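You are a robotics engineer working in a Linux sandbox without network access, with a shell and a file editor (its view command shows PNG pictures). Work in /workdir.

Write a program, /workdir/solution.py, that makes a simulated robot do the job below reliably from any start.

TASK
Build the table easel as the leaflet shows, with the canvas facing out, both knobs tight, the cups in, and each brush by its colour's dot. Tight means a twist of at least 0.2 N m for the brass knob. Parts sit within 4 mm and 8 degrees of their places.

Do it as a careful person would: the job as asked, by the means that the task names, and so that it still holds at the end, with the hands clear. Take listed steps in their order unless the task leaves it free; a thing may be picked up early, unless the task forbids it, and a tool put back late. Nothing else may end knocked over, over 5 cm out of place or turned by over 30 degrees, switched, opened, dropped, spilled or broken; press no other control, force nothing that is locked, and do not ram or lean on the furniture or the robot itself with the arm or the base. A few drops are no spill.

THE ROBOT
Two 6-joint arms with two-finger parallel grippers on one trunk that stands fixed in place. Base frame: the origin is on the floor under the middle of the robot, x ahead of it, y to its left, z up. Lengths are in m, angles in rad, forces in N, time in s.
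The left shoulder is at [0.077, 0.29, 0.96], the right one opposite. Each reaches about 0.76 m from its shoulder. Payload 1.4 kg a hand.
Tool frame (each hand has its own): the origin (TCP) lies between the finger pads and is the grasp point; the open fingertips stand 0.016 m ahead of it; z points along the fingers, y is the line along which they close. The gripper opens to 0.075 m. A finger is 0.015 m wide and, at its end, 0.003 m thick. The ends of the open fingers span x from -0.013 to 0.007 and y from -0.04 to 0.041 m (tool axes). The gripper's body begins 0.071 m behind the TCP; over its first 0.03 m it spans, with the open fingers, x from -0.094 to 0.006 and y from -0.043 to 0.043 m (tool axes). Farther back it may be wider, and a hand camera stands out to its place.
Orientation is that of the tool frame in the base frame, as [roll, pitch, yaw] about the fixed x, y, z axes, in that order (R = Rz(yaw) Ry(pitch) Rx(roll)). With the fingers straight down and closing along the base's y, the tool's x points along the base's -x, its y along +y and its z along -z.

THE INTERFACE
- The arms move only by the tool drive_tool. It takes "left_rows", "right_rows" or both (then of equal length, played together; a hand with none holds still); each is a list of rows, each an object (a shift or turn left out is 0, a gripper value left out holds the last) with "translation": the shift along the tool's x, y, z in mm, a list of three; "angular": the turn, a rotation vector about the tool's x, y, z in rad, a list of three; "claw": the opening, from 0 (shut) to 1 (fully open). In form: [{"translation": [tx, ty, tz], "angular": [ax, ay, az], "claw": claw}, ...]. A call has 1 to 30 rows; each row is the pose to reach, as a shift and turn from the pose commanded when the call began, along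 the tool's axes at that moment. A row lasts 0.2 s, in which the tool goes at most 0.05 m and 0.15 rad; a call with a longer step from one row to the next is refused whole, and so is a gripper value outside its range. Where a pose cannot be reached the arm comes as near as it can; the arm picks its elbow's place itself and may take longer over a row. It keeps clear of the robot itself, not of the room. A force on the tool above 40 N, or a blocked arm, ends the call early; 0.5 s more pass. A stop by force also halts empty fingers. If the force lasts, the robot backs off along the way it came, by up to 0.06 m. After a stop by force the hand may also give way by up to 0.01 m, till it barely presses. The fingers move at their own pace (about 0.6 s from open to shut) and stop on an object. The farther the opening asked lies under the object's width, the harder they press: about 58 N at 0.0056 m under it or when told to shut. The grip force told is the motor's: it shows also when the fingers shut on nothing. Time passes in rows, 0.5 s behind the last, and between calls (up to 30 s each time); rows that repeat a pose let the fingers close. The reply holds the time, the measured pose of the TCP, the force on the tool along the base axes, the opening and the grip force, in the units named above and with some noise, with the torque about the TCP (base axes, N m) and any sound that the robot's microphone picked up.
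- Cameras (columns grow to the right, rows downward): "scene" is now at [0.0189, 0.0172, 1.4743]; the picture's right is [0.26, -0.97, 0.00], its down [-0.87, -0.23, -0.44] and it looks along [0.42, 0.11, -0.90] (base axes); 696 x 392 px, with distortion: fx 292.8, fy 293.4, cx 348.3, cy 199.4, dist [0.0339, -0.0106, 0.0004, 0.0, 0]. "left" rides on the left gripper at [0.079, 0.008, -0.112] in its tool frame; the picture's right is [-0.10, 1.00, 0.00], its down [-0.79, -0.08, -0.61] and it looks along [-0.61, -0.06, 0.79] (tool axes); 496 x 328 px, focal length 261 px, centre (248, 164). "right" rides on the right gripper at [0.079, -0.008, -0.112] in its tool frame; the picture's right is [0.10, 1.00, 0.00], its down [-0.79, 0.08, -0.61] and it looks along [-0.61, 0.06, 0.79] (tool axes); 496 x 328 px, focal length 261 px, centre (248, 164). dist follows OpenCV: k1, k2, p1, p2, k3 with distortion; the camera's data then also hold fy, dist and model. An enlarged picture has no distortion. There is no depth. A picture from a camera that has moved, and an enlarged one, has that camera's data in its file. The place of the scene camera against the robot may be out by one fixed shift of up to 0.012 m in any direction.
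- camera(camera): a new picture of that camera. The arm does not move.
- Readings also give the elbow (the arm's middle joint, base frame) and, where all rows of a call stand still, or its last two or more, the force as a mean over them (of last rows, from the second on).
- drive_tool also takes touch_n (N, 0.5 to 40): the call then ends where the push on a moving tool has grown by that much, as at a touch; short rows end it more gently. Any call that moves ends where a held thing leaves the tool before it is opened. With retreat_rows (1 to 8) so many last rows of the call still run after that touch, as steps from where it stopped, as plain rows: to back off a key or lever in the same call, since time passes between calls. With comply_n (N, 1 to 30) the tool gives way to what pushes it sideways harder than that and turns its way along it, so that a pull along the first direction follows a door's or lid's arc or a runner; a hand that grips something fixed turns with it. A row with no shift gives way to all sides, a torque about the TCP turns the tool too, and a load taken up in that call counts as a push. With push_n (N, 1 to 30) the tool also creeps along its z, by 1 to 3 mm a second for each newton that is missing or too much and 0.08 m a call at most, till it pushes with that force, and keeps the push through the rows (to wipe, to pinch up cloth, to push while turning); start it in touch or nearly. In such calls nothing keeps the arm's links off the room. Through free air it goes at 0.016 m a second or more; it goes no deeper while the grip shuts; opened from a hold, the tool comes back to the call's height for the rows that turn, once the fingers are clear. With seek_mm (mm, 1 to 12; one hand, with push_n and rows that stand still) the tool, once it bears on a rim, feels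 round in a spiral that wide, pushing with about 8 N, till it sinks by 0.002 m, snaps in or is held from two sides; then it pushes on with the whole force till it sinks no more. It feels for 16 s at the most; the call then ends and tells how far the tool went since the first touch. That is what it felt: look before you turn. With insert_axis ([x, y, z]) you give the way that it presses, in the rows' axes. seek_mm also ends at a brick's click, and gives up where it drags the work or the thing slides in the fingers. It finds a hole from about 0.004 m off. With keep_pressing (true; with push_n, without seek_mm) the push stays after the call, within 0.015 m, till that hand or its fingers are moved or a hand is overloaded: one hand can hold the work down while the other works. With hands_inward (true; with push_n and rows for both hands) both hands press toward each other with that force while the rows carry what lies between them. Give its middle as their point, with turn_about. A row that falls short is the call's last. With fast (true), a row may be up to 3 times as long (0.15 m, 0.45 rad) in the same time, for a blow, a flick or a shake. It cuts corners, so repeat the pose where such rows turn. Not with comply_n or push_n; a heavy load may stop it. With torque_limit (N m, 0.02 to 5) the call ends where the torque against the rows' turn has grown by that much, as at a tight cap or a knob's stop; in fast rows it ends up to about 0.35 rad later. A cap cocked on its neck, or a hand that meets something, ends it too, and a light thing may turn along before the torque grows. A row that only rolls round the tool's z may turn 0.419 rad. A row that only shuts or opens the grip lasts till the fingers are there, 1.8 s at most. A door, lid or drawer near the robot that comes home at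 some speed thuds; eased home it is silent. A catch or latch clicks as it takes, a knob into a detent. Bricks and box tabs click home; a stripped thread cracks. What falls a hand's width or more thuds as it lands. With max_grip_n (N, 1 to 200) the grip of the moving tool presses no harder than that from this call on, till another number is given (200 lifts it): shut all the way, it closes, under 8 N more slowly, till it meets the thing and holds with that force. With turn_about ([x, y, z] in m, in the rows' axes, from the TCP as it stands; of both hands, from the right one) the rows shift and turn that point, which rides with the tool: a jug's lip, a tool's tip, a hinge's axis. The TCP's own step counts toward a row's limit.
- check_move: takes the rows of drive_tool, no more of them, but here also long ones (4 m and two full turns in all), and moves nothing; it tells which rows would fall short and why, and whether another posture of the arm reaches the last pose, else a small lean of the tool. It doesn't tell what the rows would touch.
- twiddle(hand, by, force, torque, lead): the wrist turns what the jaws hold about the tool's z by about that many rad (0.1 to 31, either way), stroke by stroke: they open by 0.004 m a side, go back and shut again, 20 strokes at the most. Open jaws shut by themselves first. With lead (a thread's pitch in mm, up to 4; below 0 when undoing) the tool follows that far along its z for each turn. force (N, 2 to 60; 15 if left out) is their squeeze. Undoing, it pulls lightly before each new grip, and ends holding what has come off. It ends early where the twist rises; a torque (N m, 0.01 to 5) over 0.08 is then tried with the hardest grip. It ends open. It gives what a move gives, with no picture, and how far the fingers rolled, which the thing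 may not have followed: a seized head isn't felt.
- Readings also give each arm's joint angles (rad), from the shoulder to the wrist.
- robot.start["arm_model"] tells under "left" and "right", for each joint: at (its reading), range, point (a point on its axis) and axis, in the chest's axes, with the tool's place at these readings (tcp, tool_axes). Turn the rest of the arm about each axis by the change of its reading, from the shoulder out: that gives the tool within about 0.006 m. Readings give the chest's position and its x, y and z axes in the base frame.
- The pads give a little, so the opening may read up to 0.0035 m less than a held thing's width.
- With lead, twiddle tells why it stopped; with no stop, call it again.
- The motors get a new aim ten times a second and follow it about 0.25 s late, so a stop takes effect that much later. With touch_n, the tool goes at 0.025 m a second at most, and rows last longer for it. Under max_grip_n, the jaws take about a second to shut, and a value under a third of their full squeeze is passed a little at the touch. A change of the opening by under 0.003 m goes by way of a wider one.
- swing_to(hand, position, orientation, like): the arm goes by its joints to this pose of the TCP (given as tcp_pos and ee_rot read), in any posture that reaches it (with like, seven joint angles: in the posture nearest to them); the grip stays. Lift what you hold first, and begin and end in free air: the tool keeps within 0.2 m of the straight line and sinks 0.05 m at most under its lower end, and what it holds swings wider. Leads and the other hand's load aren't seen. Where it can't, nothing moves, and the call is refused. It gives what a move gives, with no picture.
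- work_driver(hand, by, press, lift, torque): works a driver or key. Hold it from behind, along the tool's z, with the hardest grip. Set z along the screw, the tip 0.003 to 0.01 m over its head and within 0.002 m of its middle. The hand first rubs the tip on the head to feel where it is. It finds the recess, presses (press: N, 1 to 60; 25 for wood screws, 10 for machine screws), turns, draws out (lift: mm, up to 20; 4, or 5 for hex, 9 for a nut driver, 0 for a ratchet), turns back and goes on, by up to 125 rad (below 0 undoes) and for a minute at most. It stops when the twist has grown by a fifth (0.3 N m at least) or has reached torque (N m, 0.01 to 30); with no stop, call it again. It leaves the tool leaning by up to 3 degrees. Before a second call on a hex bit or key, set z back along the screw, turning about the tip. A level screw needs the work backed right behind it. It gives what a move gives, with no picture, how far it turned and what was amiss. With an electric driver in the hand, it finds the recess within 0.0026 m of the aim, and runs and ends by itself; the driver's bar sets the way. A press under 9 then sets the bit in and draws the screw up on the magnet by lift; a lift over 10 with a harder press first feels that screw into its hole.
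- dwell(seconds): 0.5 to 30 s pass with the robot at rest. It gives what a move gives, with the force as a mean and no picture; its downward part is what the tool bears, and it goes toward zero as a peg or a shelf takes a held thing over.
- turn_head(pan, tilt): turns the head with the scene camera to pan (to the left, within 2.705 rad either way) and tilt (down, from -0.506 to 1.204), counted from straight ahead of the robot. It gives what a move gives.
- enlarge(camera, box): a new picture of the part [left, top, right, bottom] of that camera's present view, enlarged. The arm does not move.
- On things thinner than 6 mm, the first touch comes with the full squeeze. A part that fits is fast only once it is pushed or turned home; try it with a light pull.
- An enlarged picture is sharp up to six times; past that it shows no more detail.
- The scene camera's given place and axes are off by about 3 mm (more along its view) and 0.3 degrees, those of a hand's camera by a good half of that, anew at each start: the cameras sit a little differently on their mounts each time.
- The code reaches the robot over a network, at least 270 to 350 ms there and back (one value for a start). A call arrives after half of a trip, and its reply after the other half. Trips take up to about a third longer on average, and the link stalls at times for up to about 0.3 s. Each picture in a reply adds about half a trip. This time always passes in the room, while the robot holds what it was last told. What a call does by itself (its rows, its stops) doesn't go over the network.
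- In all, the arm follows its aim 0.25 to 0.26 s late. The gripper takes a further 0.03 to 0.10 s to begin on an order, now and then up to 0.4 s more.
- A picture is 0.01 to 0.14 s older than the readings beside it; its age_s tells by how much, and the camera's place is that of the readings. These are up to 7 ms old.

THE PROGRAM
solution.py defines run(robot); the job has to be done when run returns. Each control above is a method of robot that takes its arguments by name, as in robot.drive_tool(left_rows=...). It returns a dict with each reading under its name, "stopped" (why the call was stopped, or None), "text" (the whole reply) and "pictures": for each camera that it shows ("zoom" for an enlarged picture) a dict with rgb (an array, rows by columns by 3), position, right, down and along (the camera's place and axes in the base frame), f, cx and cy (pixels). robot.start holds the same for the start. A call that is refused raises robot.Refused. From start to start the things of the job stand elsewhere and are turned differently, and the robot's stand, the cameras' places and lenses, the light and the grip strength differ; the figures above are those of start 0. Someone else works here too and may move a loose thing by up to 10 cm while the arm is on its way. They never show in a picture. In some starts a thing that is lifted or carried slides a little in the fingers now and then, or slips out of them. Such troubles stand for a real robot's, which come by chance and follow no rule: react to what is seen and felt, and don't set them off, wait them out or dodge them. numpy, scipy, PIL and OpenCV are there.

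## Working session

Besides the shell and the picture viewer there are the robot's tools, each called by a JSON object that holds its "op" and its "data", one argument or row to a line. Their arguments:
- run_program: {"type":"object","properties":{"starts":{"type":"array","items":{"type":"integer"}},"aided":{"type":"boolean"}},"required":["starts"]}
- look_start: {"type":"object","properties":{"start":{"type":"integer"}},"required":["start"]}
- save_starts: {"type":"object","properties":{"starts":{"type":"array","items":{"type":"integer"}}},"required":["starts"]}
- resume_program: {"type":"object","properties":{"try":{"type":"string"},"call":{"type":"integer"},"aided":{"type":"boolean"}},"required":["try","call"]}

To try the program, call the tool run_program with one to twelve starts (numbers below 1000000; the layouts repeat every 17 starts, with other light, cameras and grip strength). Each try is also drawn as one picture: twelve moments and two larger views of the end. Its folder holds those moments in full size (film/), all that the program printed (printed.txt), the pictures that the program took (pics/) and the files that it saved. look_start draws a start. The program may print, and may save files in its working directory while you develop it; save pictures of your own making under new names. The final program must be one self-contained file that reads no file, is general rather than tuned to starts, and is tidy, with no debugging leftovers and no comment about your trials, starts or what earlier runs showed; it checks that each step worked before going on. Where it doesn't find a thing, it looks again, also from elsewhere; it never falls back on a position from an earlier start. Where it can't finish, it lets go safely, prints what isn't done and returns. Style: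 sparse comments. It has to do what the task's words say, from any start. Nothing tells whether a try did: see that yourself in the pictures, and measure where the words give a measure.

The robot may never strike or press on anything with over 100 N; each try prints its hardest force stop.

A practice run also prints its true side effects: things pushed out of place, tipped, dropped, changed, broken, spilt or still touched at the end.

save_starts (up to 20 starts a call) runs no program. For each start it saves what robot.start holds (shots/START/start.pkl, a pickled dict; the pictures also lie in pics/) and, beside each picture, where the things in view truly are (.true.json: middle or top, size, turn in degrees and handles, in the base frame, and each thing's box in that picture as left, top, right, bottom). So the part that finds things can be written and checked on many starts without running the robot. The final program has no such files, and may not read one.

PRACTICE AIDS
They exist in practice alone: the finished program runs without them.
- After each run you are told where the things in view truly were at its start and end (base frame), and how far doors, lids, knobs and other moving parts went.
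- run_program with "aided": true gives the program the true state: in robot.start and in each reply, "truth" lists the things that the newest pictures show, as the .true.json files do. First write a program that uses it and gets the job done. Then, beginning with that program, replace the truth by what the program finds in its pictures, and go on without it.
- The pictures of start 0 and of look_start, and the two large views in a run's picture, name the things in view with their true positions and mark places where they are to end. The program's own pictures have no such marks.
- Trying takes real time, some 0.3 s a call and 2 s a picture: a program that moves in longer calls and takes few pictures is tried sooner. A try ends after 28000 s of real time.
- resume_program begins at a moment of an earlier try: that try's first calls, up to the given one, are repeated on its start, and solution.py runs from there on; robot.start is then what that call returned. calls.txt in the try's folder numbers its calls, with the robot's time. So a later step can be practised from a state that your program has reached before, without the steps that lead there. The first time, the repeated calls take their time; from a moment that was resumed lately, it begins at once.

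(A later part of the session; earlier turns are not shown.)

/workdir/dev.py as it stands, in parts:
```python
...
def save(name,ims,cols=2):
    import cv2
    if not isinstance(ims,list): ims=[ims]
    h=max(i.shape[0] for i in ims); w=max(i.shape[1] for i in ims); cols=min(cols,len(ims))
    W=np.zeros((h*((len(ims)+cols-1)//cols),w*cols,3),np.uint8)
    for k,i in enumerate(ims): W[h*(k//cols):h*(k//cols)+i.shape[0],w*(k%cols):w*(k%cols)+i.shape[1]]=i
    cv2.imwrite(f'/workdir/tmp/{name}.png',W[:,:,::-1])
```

View /workdir/tmp/m.png

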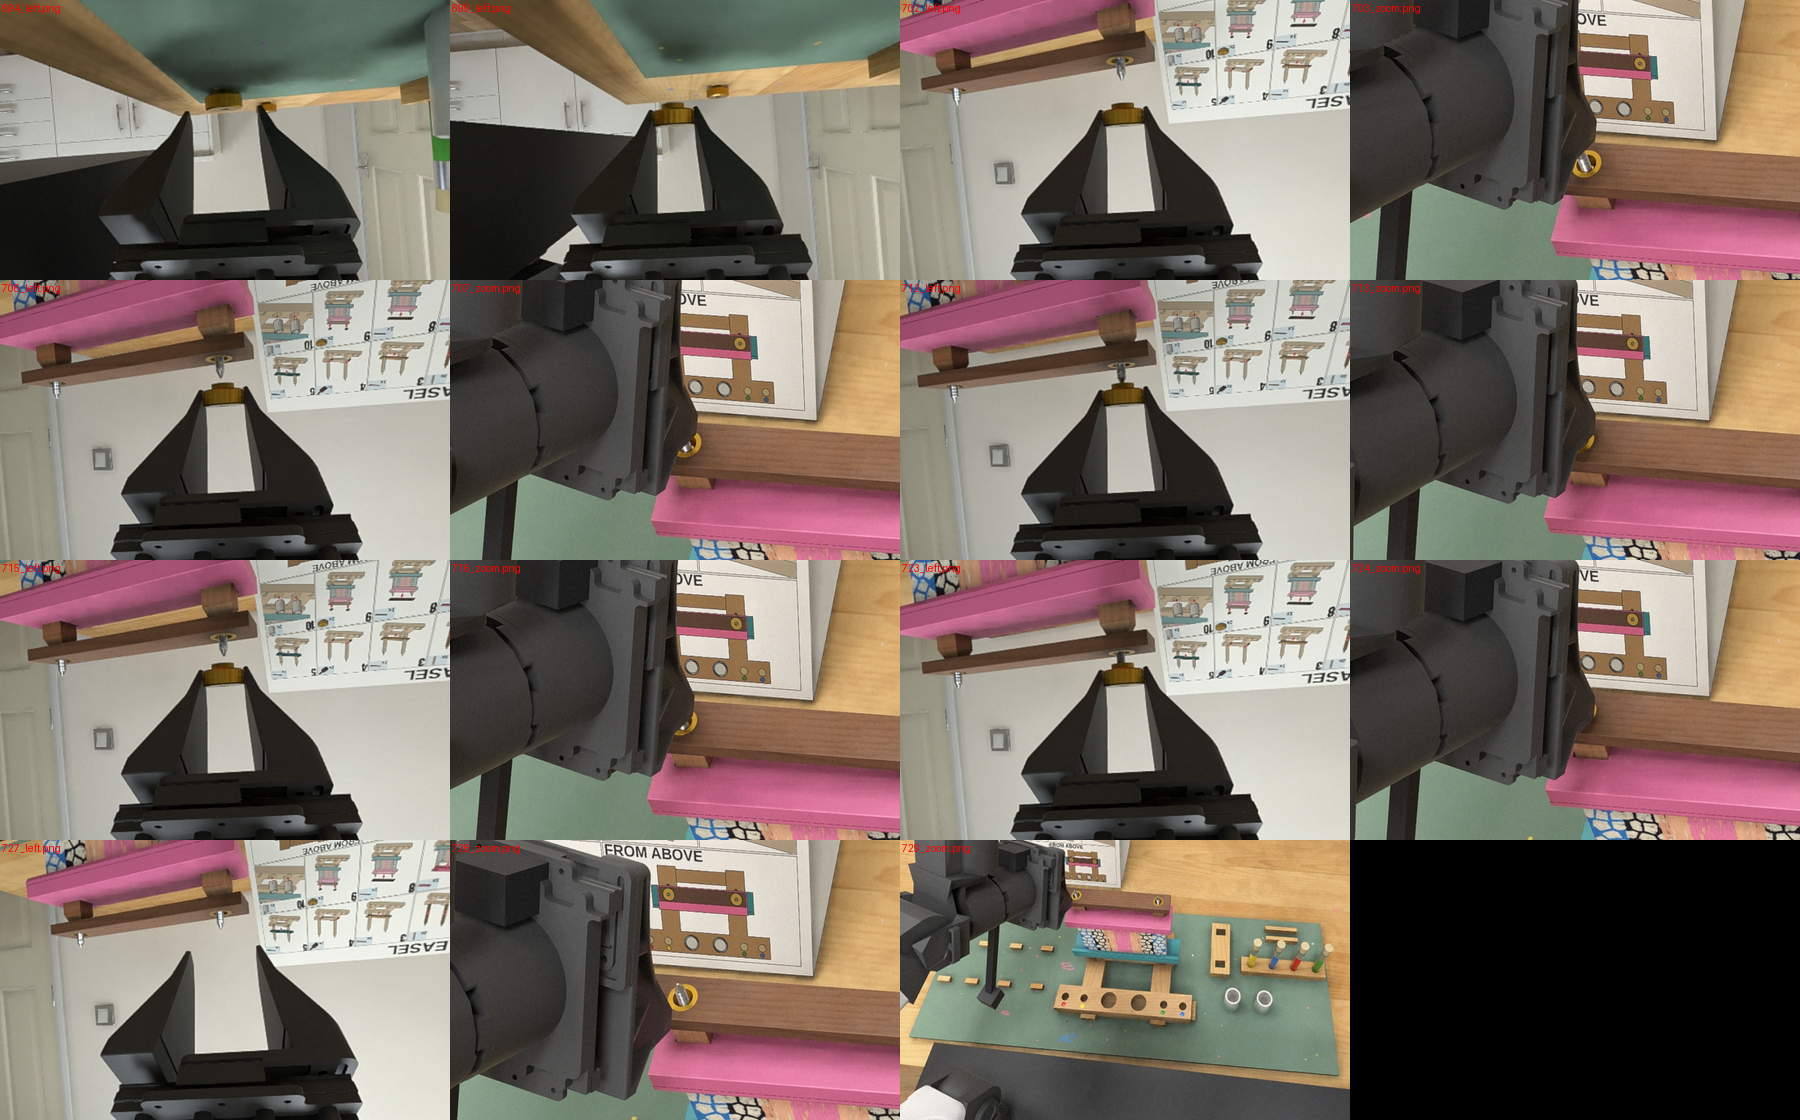

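View /workdir/tmp/m2.png

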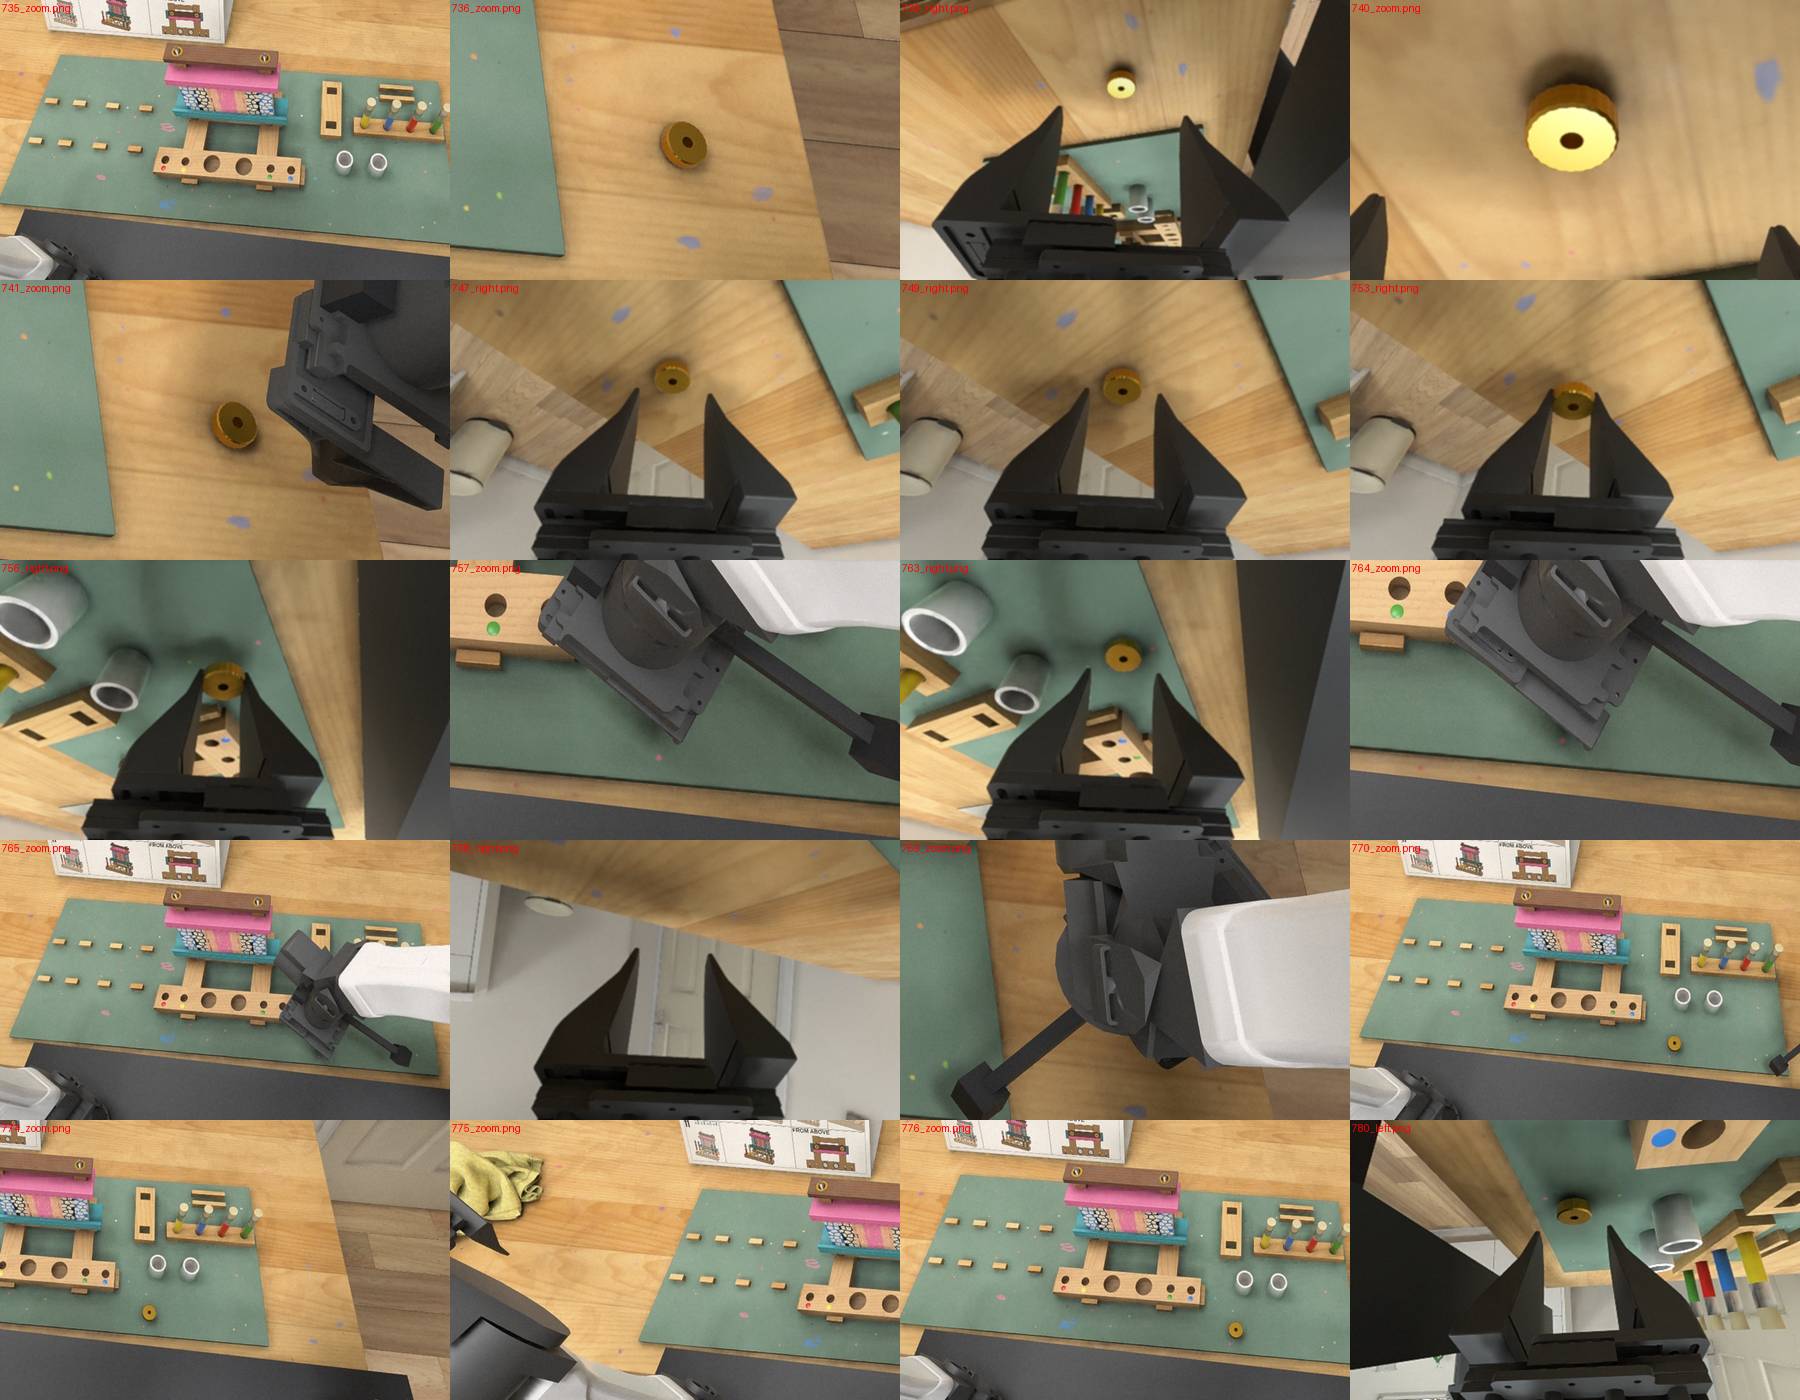

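```bash
cd /workdir; python - <<'E'
import glob
from PIL import Image, ImageDraw
n=lambda f:int(f.split('/')[-1].split('_')[0])
fs=[f for f in sorted(glob.glob('/workdir/runs/033_start312/pics/*_left.png'),key=n) if 700<=n(f)<=724 or 785<=n(f)<=848]
print([n(f) for f in fs]); print([f.split('/')[-1] for f in sorted(glob.glob('/workdir/runs/033_start312/pics/*_right.png'),key=n) if 690<=n(f)<=850])
c=6; w,h=300,300
W=Image.new('RGB',(c*w,-(-len(fs)//c)*h))
for k,f in enumerate(fs):
    i=Image.open(f).convert('RGB').crop((198,58,298,158)).resize((w,h),Image.BICUBIC).point(lambda v:min(255,int(255*(v/255)**.7))); ImageDraw.Draw(i).text((2,2),f.split('/')[-1],fill=(255,0,0)); W.paste(i,(w*(k%c),h*(k//c)))
W.save('tmp/m.png')
E
for d in runs/030_* runs/029_start{8,14,15} runs/022_* runs/021_start23 runs/020_start23; do echo "== $d"; awk '/STEP 1[02] /{f=1} /STEP 1[13] /{f=0} f' $d/log.txt | grep "PLAN\|  doubt\|in?\|RESULT" | cut -c1-110; done 2>/dev/null | head -150
```

```text
[702, 706, 712, 715, 723, 785, 788, 792, 798, 802, 809, 812, 815, 821, 824, 830, 833, 837, 843, 847]
['739_right.png', '747_right.png', '749_right.png', '753_right.png', '756_right.png', '763_right.png', '768_right.png']
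== runs/030_start300
#365 PLAN left 1.68 [-9.1 0.0 17.2] z [7.5 -2.1 -6.3] jaws 41.80 seat 0.00 0
#381   doubt 1.68
#389   in? True -0.29 [0.3 -1.0 0.0 -3.2 -8.5 0.8]
#393 RESULT knob [-0.0 -0.0 -0.6 -10.2 -12.7 0.6]
#487 PLAN right 1.81 [-9.1 0.0 17.2] z [6.7 3.8 -6.3] jaws 41.80 seat 0.00 0
#504   doubt 1.71
#513   in? True -0.42 [-0.4 1.2 -0.0 -1.4 -12.8 14.0]
#517 RESULT knob [0.0 0.3 -0.4 0.9 -13.9 14.1]
== runs/030_start301
#441 PLAN left 1.58 [-9.1 0.0 17.2] z [6.7 -3.9 -6.4] jaws 41.80 seat 0.00 0
#455   doubt 1.71
#460   doubt 0.43
#472   in? True 0.06 [1.0 -0.3 0.0 -4.3 -1.1 4.3]
#476 RESULT knob [0.5 -0.0 -0.1 -15.6 -18.9 4.1]
#571 PLAN right 7.77 [4.6 0.0 19.4] z [3.8 -2.1 -9.0] jaws 41.80 seat 0.00 0
#586   doubt 0.59
#596   in? True -0.80 [-1.5 -0.8 -0.0 -12.6 9.6 15.2]
#600 RESULT knob [-0.1 -0.9 -0.8 -12.7 17.4 15.3]
== runs/030_start302
#415 PLAN right 1.60 [-9.1 0.0 17.2] z [5.5 5.4 -6.4] jaws 41.80 seat 0.00 0
#431   doubt 1.65
#436   doubt 0.50
#450   in? True 0.46 [-0.5 -0.3 -0.0 6.0 -2.3 5.4]
#454 RESULT knob [-0.8 -1.0 0.5 27.8 3.4 5.4]
#571 PLAN right 1.46 [-9.1 0.0 17.2] z [6.6 3.9 -6.3] jaws 41.80 seat 0.00 0
#585   doubt 1.71
#594   in? True -0.23 [0.1 1.1 -0.0 -4.3 -5.3 9.0]
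#598 RESULT knob [-0.2 0.0 -0.4 -3.2 -12.1 9.4]
== runs/030_start303
#377 PLAN left 1.64 [-8.3 0.0 17.8] z [6.9 -1.9 -7.0] jaws 41.80 seat 0.00 0
#390   doubt 1.63
#400   in? True 0.12 [1.5 0.7 0.0 -0.3 -11.2 5.2]
#404 RESULT knob [0.6 0.1 -0.2 -21.7 -27.3 4.9]
#496 PLAN left 1.66 [-9.1 0.0 17.2] z [6.7 -3.9 -6.3] jaws 41.80 seat 0.00 0
#507   doubt 1.71
#512   doubt 0.48
#522   in? True -0.06 [-0.5 1.2 -0.0 0.5 -12.7 10.6]
#526 RESULT knob [-0.8 0.6 -0.1 -11.9 -23.0 10.3]
== runs/029_start8
#428 PLAN right 1.57 [-8.3 0.0 17.8] z [3.6 6.1 -7.1] jaws 41.80 seat 0.00 0
#443   doubt 1.65
#447   doubt 0.47
#458   in? True 0.46 [0.1 -0.1 0.0 -0.4 3.1 1.2]
#462 RESULT knob [0.2 -0.1 0.4 12.7 -10.4 1.5]
#563 PLAN left 1.78 [-8.3 0.0 17.8] z [5.1 -5.0 -7.0] jaws 41.80 seat 0.00 0
#577   doubt 1.61
#582   doubt 0.47
#594   in? True 0.01 [-0.2 1.6 -0.0 -1.8 -7.5 13.4]
#598 RESULT knob [-0.5 1.0 0.2 -7.6 -2.5 13.5]
== runs/029_start14
#369 PLAN left 1.58 [-9.1 0.0 17.2] z [7.5 -2.0 -6.3] jaws 41.80 seat 0.00 0
#382   doubt 1.68
#392   in? True 0.15 [1.2 0.6 0.0 4.5 -2.3 7.6]
#396 RESULT knob [0.2 -0.0 0.1 7.0 -0.9 7.3]
#490 PLAN left 1.65 [-8.3 0.0 17.8] z [6.2 -3.6 -6.9] jaws 41.80 seat 0.00 0
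#504   doubt 1.60
#513   in? False 3.94 [1.4 0.2 0.0 6.3 -10.1 5.0]
#523   in? False 5.60 [2.9 -0.4 0.1 -6.8 -13.0 10.5]
#526   doubt 1.67
#531   doubt 0.45
#541   in? True 0.12 [-0.7 -0.4 -0.0 -6.3 -3.8 1.9]
#545 RESULT knob [-0.4 0.0 0.0 -9.6 -2.9 2.0]
== runs/029_start15
#475 PLAN left 1.64 [-9.1 0.0 17.2] z [6.6 -4.0 -6.3] jaws 41.80 seat 0.00 0
#487   doubt 1.65
#492   doubt 0.48
#502   in? True -0.18 [-0.2 1.6 -0.0 11.6 -5.7 13.5]
#506 RESULT knob [-0.1 0.5 -0.1 5.4 3.9 14.4]
#599 PLAN right 1.59 [-9.1 0.0 17.2] z [6.7 3.8 -6.4] jaws 41.80 seat 0.00 0
#622 PLAN right 2.13 [-6.6 0.0 18.9] z [5.0 2.8 -8.2] jaws 41.80 seat 0.00 0
#635   doubt 0.45
#644   in? True 0.95 [-1.7 0.0 -0.0 9.0 -7.6 6.9]
#648 RESULT knob [0.1 -0.4 0.6 14.7 -4.1 5.5]
== runs/022_start20
#411 PLAN right 1.69 [-9.1 0.0 17.2] z [5.6 5.3 -6.4] jaws 41.80 seat 0.00 0
#429   doubt 1.65
#434   doubt 0.47
#447   in? True 0.38 [-1.0 -1.0 -0.0 4.2 -3.8 0.3]
#451 RESULT knob [-0.3 -0.7 0.2 0.6 -1.4 0.5]
#548 PLAN right 1.62 [-9.1 0.0 17.2] z [6.6 4.0 -6.4] jaws 41.80 seat 0.00 0
#562   doubt 1.64
#571   in? True 0.54 [0.2 -0.8 0.0 0.1 -7.9 2.9]
#575 RESULT knob [-0.2 -0.7 0.5 -4.6 -7.9 3.0]
== runs/022_start24
#390 PLAN right 1.40 [-10.3 0.0 15.4] z [6.3 6.0 -4.9] jaws 41.80 seat 0.00 0
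#407   doubt 1.58
#416   in? True -0.02 [-0.3 -2.1 -0.0 -8.3 8.6 2.1]
#420 RESULT knob [-0.4 -1.4 -0.0 -17.0 -0.4 1.5]
#514 PLAN right 1.76 [-9.1 0.0 17.2] z [6.7 3.8 -6.4] jaws 41.80 seat 0.00 0
#529   doubt 1.70
#538   in? True -0.18 [1.2 -0.4 0.0 7.5 -11.7 7.6]
#542 RESULT knob [1.0 0.1 -0.3 3.2 -13.8 7.4]
== runs/022_start30
#393 PLAN right 1.11 [-9.1 0.0 17.2] z [5.6 5.3 -6.4] jaws 41.80 seat 0.00 0
#410   doubt 1.65
#415   doubt 0.49
#425   in? True -0.06 [0.3 -1.3 0.0 1.1 -4.2 1.3]
#429 RESULT knob [0.2 -0.2 -0.2 14.9 -3.8 1.2]
#536 PLAN right 1.67 [-8.3 0.0 17.8] z [6.1 3.7 -7.0] jaws 41.80 seat 0.00 0
#552   doubt 1.62
#561   in? True 0.10 [0.3 1.6 -0.0 4.9 -3.7 13.3]
#565 RESULT knob [-0.3 -0.1 0.1 14.8 -10.3 14.0]
== runs/022_start39
#422 PLAN right 1.67 [-8.3 0.0 17.8] z [6.2 3.5 -7.0] jaws 41.80 seat 0.00 0
#440   doubt 1.63
#450   in? True 0.18 [1.2 -0.4 0.0 -6.5 -5.3 0.9]
#454 RESULT knob [0.7 -0.1 0.0 6.9 -4.8 0.8]
#558 PLAN right 1.63 [-8.3 0.0 17.8] z [6.2 3.6 -7.0] jaws 41.80 seat 0.00 0
#574   doubt 1.60
#579   doubt 0.45
#589   in? True 0.39 [-1.0 0.6 -0.0 4.7 -4.8 8.3]
#593 RESULT knob [-0.2 0.4 0.1 5.0 -7.4 8.5]
== runs/021_start23
#433 PLAN right 1.72 [-9.1 0.0 17.2] z [3.8 6.7 -6.3] jaws 41.80 seat 0.00 0
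#449   doubt 1.63
#453   doubt 0.47
#467   in? True 0.44 [0.4 -2.0 0.0 -3.7 1.1 -3.3]
#471 RESULT knob [-0.3 -1.5 0.7 11.8 -4.6 -2.8]
#565 PLAN left 2.09 [-6.6 0.0 18.9] z [4.9 -2.8 -8.3] jaws 35.80 seat 0.00 0
#578   doubt 1.52
#583   doubt 0.39
#595   in? True 0.96 [0.2 1.5 0.0 -8.1 -7.4 9.3]
== runs/020_start23
```

View /workdir/tmp/m.png

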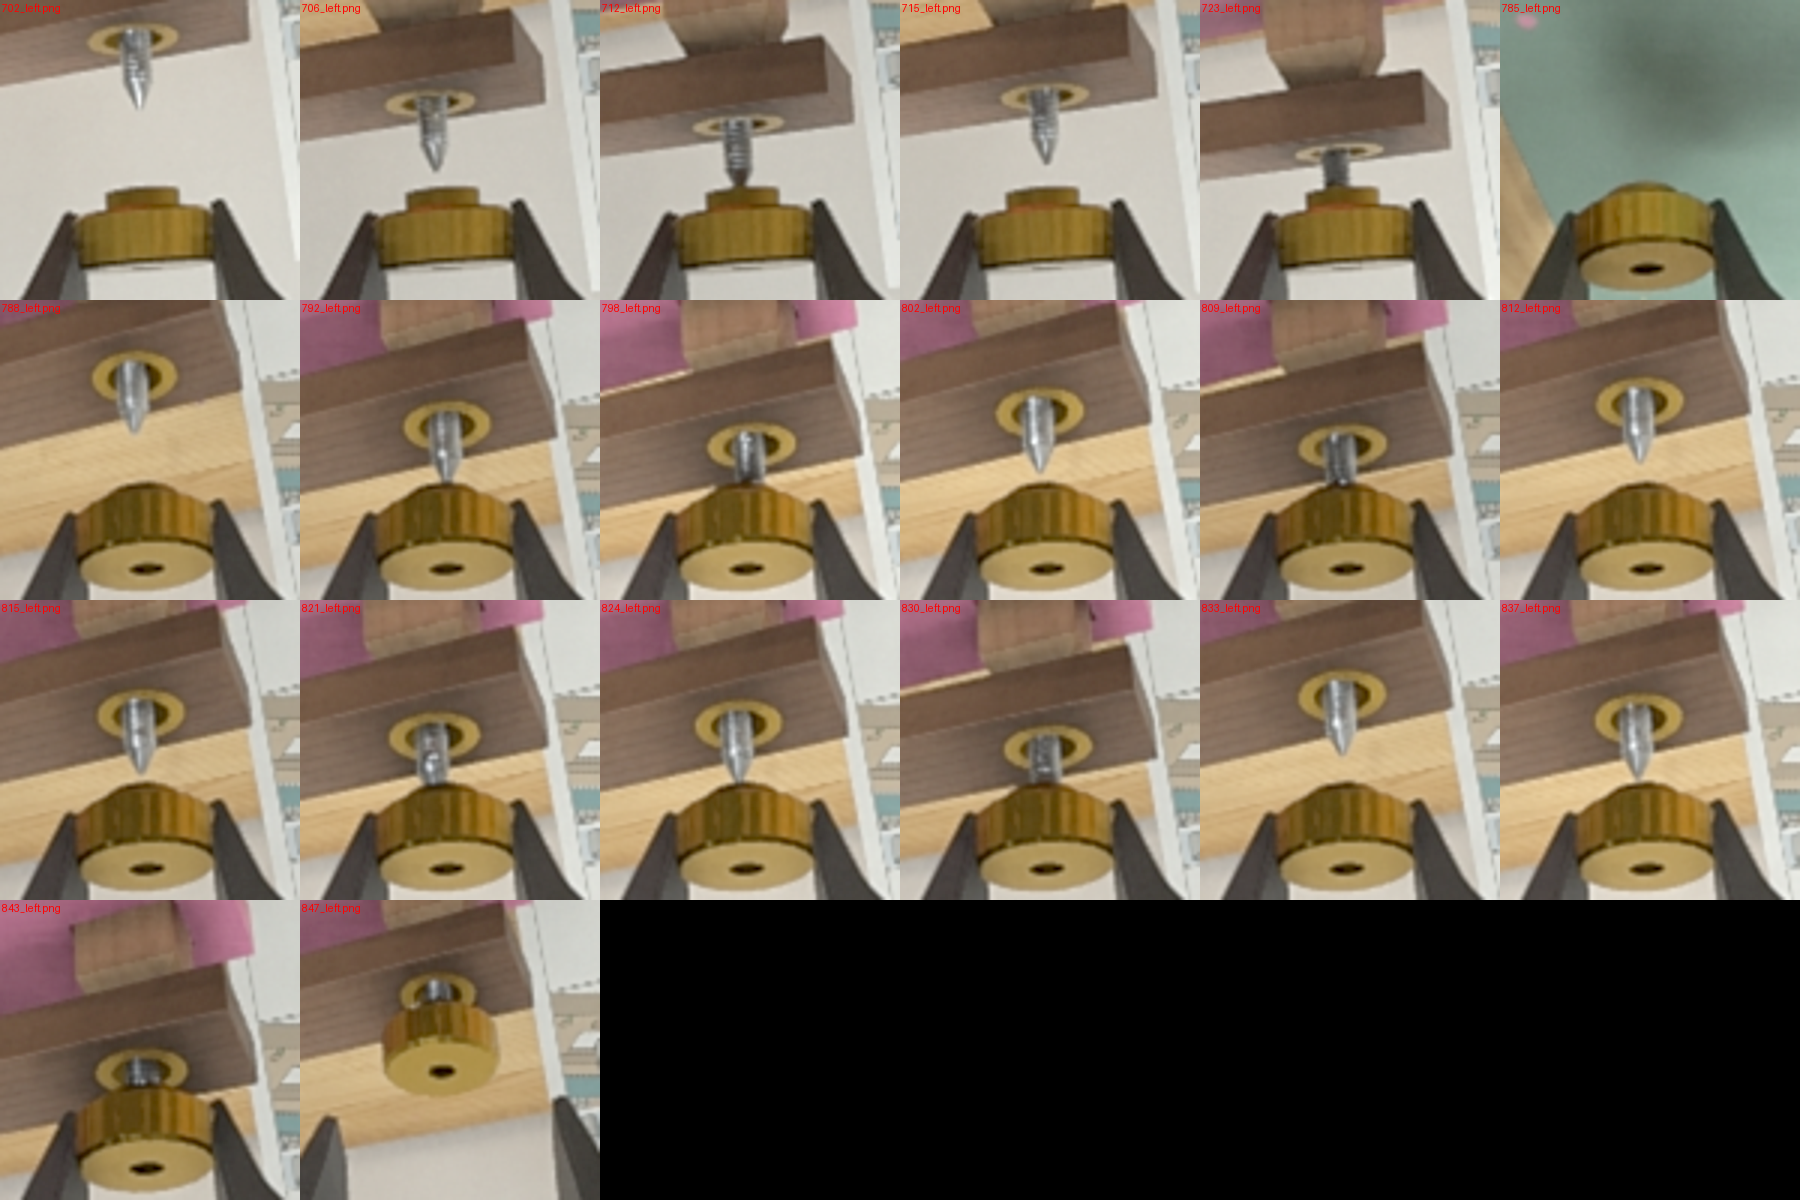

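```bash
cd /workdir; cmp solution.py tmp/solution_32.py && echo same; wc solution.py; grep -n "class Seat" -A40 src/h_plan.py | head -90
```

```text
same
  2514  14953 120920 solution.py
61:class Seat:
62-    """A part's place. short(d) is its pose d mm before it is home; it engages at depth and is guided from snug on."""
63-
64-    def __init__(self, short, depth, forces=(), wiggle=0.0, cost=0.0, snug=999):
65-        self.short, self.depth, self.forces, self.wiggle, self.cost, self.snug = short, depth, forces, wiggle, cost, snug
66-        self.caught, self.start, self.stop = max(depth - 6.5, 3.2), depth + 16, 0
67-
68-    def stretch(self, start, stop, cost=0.0):
69-        """The same seat, for a grasp that takes the part along a stretch of its way only."""
70-        seat = copy.copy(self)
71-        seat.start, seat.stop, seat.cost = start, stop, self.cost + cost
72-        return seat
73-
74-    def way(self):
75-        marks = [self.start, *np.linspace(min(self.depth, self.start), self.stop, int(self.depth / 17) + 2)]
76-        return np.array([self.short(d) for d in marks])
77-
78-    def axis(self):
79-        return unit(self.short(0)[:3, 3] - self.short(1)[:3, 3])
80-
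81-    def left(self, thing):
82-        """How many mm the part still has to go."""
83-        return float((self.short(0)[:3, 3] - thing.T[:3, 3]) @ self.axis()) / MM
84-
85-    def twin(self, thing):
86-        """Of the turns that leave the part looking the same, the one that it has here."""
87-        return max(twins(thing.kind), key=lambda turn: ((self.short(0) @ turn)[:3, :3] * thing.T[:3, :3]).sum())
88-
89-    def has(self, thing, left=3.0, aside=3.2, degrees=6.5):
90-        """Whether the part is in, with no more than so much left to go. Only the canvas has room to sit aside."""
91-        T, aside = self.short(self.left(thing)) @ self.twin(thing), aside if thing.kind == 'canvas' else 9
92-        turn = angle(T[:3, 2], thing.T[:3, 2]) if thing.kind in ROUND else norm(gap(thing.T, T)[3:])
93-        return -12 < self.left(thing) < left and norm(thing.T[:3, 3] - T[:3, 3]) < aside * MM and turn < degrees * DEG
94-
95-    def engages(self, thing):
96-        return bool(self.forces) and self.has(thing, self.caught, 7, 15)
97-
98-
99-def lying(T, cost=0.0):
100-    return Seat(lambda d: shifted(T, EZ * d * MM), 16, cost=cost)
101-
```

```bash
cd /workdir; grep -n "def insert" -A95 src/i_hand.py
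```

```text
153:    def insert(self, plan):
154-        thing, arm, seat, pushes = plan.thing, plan.arm, plan.seat, 0
155-        for attempt, radius in enumerate((1.5, 2.5, 1.5, 4, 2.5, 1.5)):
156-            entered = seat.engages(thing)
157-            if not entered:
158-                if attempt in (2, 4):
159-                    arm.glide([self.tool(plan, seat.depth + 8)], 0.008)
160-                    self.size_up(plan)
161-                arm.reach([self.tool(plan, seat.depth + 5)])
162-                self.watch(thing, thing.T[:3, 3])
163-                note('  hover', seat.left(thing), self.astray(plan) / MM)  #dev
164-                self.rub(plan, np.linspace(seat.depth + 3, seat.depth - 5, 12), radius, np.linspace(-1, 1, 12).clip(0))
165-                entered = self.press_on(plan, seat.caught - 2.5, (2, 4)) < seat.caught
166-            if entered:
167-                self.press_on(plan, seat.stop or -3, np.array(seat.forces) + 2 * min(pushes, 2))
168-                pushes += 1
169-            self.take_stock(plan)
170-            if thing.kind == 'canvas':
171-                self.centre(plan)
172-            note('  in?', entered, seat.left(thing), self.astray(plan) / MM)  #dev
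173-            if seat.has(thing, seat.stop + 1.5 + 0.7 * max(pushes, 1), 7, 10):
174-                return
175-        raise Setback('it does not go in')
176-
177-    def lower(self, plan):
178-        self.rub(plan, np.linspace(30, -1, 20), np.linspace(1.5, 0, 20), np.linspace(-2, 0.7, 20).clip(0))
179-        self.relax(plan, 0.4)
180-
181-    def back_off(self, arm, thing):
182-        _, jaws, offset = self.way_out(arm, arm.H, arm.width, self.obstacles(arm, thing), True)
183-        arm.set_jaws(jaws)
184-        arm.glide([shifted(arm.H, offset)], 0.008)
185-
186-    def let_go(self, plan):
187-        thing = plan.thing
188-        if plan.arm.width > 3 * MM:
189-            thing.put(thing.T, spread((1.2, 1.2, 2), 0.025), about=thing.T[:3, 3])
190-        else:
191-            thing.forget()
192-        self.back_off(plan.arm, thing)
193-
194-    def move(self, plan):
195-        """Carries out a plan. After a setback the part is put back, if it is still in the hand."""
196-        thing, arm = plan.thing, plan.arm
197-        self.seize(plan)
198-        racked = thing.kind in SLOTS and thing.T[2, 2] > 0.9
199-        origin = Seat(lying(thing.T).short, 18, (2,) if racked else (), 1.5)
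200-        try:
201-            if plan.seat.engages(thing):
202-                plan.twin = plan.seat.twin(thing)
203-                self.insert(plan)
204-            else:
205-                self.lift(plan)
206-                self.deliver(plan)
207-        except Setback:
208-            arm.rest()
209-            if arm.held and arm.width > 3 * MM and not plan.seat.engages(thing):
210-                plan.seat, plan.twin = origin, np.eye(4)
211-                self.deliver(plan)
212-            raise
213-        finally:
214-            if arm.held:
215-                self.let_go(plan)
216-        views = [arm.picture(), self.head.picture(apply(thing.T, thing.shape.points))]
217-        if self.look(views, thing) is False:
218-            thing.blur(spread(5, 0.1))
219-            if not self.follow(thing, views, 5000):
220-                thing.forget()
221-                raise Setback('it did not stay')
222-        note('RESULT', thing.kind, gap(thing.T, plan.seat.short(0) @ plan.twin) / MM)  #dev
223-
224-    def draw_board(self, distance):
225-        """Draws the board toward the robot by the base, which bears on its stops."""
226-        start, back = self.base.T, self.kit[:3, 0]
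227-        seat = Seat(lambda d: shifted(start, back * (d - distance) * MM), distance, range(5, 22), snug=-9)
228-        plan = self.plan([self.base], [seat])
229-        self.seize(plan)
230-        try:
231-            self.press_on(plan, 2, seat.forces)
232-            self.relax(plan, 0.0)
233-        finally:
234-            nearer = np.append(back * (distance - seat.left(self.base)) * MM, np.zeros(3))
235-            self.head.correct(nearer)
236-            for arm in self.arms:
237-                arm.correct(np.outer(np.arange(8) == 6, nearer))
238-            self.base.put(start, spread((0.6, 0.6, 0.05), (0, 0, 0.004)))
239-            self.back_off(plan.arm, self.base)
240-
241-    def widest_sweep(self, knob):
242-        """The arm, its grasp and the headings (degrees, rising) through which it can turn a knob."""
243-        options = []
244-        for arm, tilt in itertools.product(self.arms, range(30, 66, 5)):
245-            G, obstacles = Grasp((4, 0, 9.5), 0, tilt, 25.8, dip=6.8).G, self.obstacles(arm, knob)
246-
247-            def free(yaw):
248-                q = arm.joints(knob.T @ spin(EZ, yaw) @ G)
```

```bash
cd /workdir; ls; ls runs/033_start312; cat runs/033_start312/printed.txt | head -40; wc runs/033_start312/calls.txt; sed -n 1,8p runs/033_start312/calls.txt | cut -c1-400; grep -n "knob" src/j_*.py | head -40
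```

```text
__pycache__
build.py
build_rec.py
dev.py
ed.py
fstat.py
harness.py
jerr.py
mock.py
mont.py
pics
plot.py
py
runs
shots
solution.py
src
start0
state.py
stiff.py
stub.py
summ.py
tmp
calls.txt
film
film.png
pics
printed.txt
solution.py
brace: stopped in row 7 (left hand): the held thing left the tool; the commanded pose is now the measured one
brace: the grasp missed
brace: the grasp missed
brace: it does not lie as it did
brace: the grasp missed
brace: it does not lie as it did
brace: it is stuck
left knob: it did not stay
left knob: it does not lie as it did
The left knob holds against 0.27 N m.
right knob: it was not found
right knob: it was not found
right knob: it was not found
right knob: it was not found
right knob: it was not found
right knob: it was not found
Not done: right knob, right knob tight, left cup, right cup, red brush, yellow brush, green brush, blue brush, last look
 1483  5932 33456 runs/033_start312/calls.txt
1 2.0 s swing_to
2 4.1 s swing_to
3 5.5 s turn_head
4 6.8 s dwell
5 7.0 s camera
6 7.6 s enlarge
7 8.2 s enlarge
8 8.7 s enlarge
121:    def knob_seats(self, y, start=RAIL_TOP + THREAD):
133:            knob = self.nearest('knob', y)
134:            twist = self.tighten(knob, self.nearest('upright', y))
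135:            print('The %s knob holds against %.2f N m.' % ('left' if y > 0 else 'right', twist))
136:            knob.seats = self.knob_seats(y, RAIL_TOP)
150:                fit(side + 'knob', 'knob', self.knob_seats, y), (side + 'knob tight', lambda y=y: tighten(y)))],
```

```bash
cd /workdir; sed -n 60,152p src/i_hand.py; python mont.py tmp/m.png 2 1 $(for s in 313 314 315; do ls runs/033_start$s/pics/*.png | sort -t/ -k4 -n | tail -1; done)
```

```text
            views.append(self.other(thing.arm).picture(spot, 0.065))
        thing.blur(spread((0.3, 0.15, 0.3), (0.004, 0.008, 0.004)) * loose ** 2)
        if self.look(views, thing) is False:
            thing.blur(spread((6, 1, 6), (0.08, 0.2, 0.08)))
            if self.follow(thing, views, 5000) is False:
                raise Setback('it is not seen in the hand')

    def rub(self, plan, marks, radii=0.0, forces=0.0, wiggle=0.0, bias=np.zeros(6)):
        """Takes the held part along its way, circling and wiggling so that it does not catch."""
        thing, arm, seat, aims = plan.thing, plan.arm, plan.seat, []
        axes = swing(EZ, seat.axis())
        rows = np.column_stack(np.broadcast_arrays(marks, radii, forces, wiggle))
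        for k, (d, radius, force, sway) in enumerate([*rows, rows[-1] * [1, 0, 1, 0]]):
            shift = axes @ rot(EZ * 1.1 * k)[:, 0] * radius * MM
            turn = axes @ [0.5 * math.sin(0.9 * k), 0.5 * math.cos(0.9 * k), math.sin(0.55 * k)] * sway * DEG
            T = nudged(seat.short(d) @ plan.twin, bias + np.append(shift, turn))
            aims.append(arm.command(T @ inv(thing.place), axes[:, 2] * force, T[:3, 3]))
        arm.play(aims, 0.02, pressing=True)
        note('  rub', d, force, 'left', seat.left(thing), self.astray(plan) / MM, 'F', arm.force, 'lag', arm.lag / MM)  #dev
        return seat.left(thing)

    def astray(self, plan):
        return gap(plan.thing.T, plan.seat.short(plan.seat.left(plan.thing)) @ plan.twin)

    def relax(self, plan, force):
        arm = plan.arm
        arm.play([arm.command(arm.H, plan.seat.axis() * force, plan.thing.T[:3, 3], moving=False)] * 2, 0.015)
        note('  relax', plan.seat.left(plan.thing), self.astray(plan) / MM, 'F', arm.force, 'lag', arm.lag / MM)  #dev

    def tool(self, plan, d):
        return plan.seat.short(d) @ plan.twin @ inv(plan.thing.place)

    def deliver(self, plan):
        arm = plan.arm
        self.park(self.other(arm))
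        self.look([arm.picture()], plan.thing)
        self.travel(arm, self.tool(plan, plan.seat.depth + 16))
        self.size_up(plan)
        H = self.tool(plan, plan.seat.depth)
        if norm(gap(arm.tool(arm.chain.within_reach(arm.joints(H))), H)[:3]) > 15 * MM and plan.seat.forces:
            raise Setback('it has turned too far in the fingers')
        (self.insert if plan.seat.forces else self.lower)(plan)

    def size_up(self, plan):
        """Finds out just how the held part stands to its place, if need be with the other hand's camera."""
        thing, arm, seat, watcher = plan.thing, plan.arm, plan.seat, self.other(plan.arm)
        mouth = seat.short(seat.depth)[:3, 3]
        thing.loosen(5 if thing.kind in RODS else 0)
        self.watch(thing, mouth, 3)
        for _ in range(2 if seat.forces else 0):
            rates = swing(EZ, seat.axis())[:, :2].T @ thing.rates()[:3]
            doubt = math.sqrt(np.linalg.eigvalsh(rates @ self.belief.cov @ rates.T).max())
            note('  doubt', doubt / MM)  #dev
            busy = arm.body(arm.joints(self.tool(plan, 0)), 0.04)
            unlike = None if watcher.parked else watcher.camera[:3, 3]
            if doubt < (1.8 if thing.kind in BARS else 0.8) * MM or not self.view_from_hand(watcher, mouth, busy, unlike):
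                break
            self.look([watcher.picture()], thing)
            self.look([watcher.picture(mouth, 0.065)], thing)

    def press_on(self, plan, until, forces):
        """Works the part along its way, harder each time that it gets no farther."""
        seat, stride, forces = plan.seat, 4, list(forces)
        left = seat.left(plan.thing)
        while forces and left > until:
            guided = left < min(seat.depth - 7, seat.snug)
            count = max(12, int(stride / 2.5))
            marks = np.linspace(left - 1, max(left - stride, seat.stop - 3), count)
            bias = self.astray(plan) * guided * 0.7
            gain = left - self.rub(plan, marks, 1, np.linspace(0.3, 3, count).clip(0, 1) * forces[0], seat.wiggle, bias)
            left, stride = left - gain, np.clip(4 + 2 * gain, 4, 50)
            if gain < 1.5:
                forces.pop(0)
        return left

    def take_stock(self, plan):
        self.relax(plan, 0.7)
        plan.arm.unsettle(6)
        self.watch(plan.thing, plan.thing.T[:3, 3], 2)

    def centre(self, plan):
        """Nothing guides the canvas along the ledge: it is raised a little and set down until it stands in the middle."""
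        along, bias = np.append(plan.seat.short(0)[:3, 1], np.zeros(3)), 0.0
        for within in (0.8, 0.8, 1.0, 1.2, 1.5, 1.8):
            off = self.astray(plan) @ along
            note('  centre', off / MM)  #dev
            if abs(off) < within * MM or not plan.seat.engages(plan.thing):
                break
            bias -= 0.4 * off
            marks = np.linspace(11, -4, 16).clip(-2, 4)
            self.rub(plan, marks, np.linspace(1, -1, 16).clip(0), (-marks).clip(0, 1), bias=bias * along)
            self.take_stock(plan)
```

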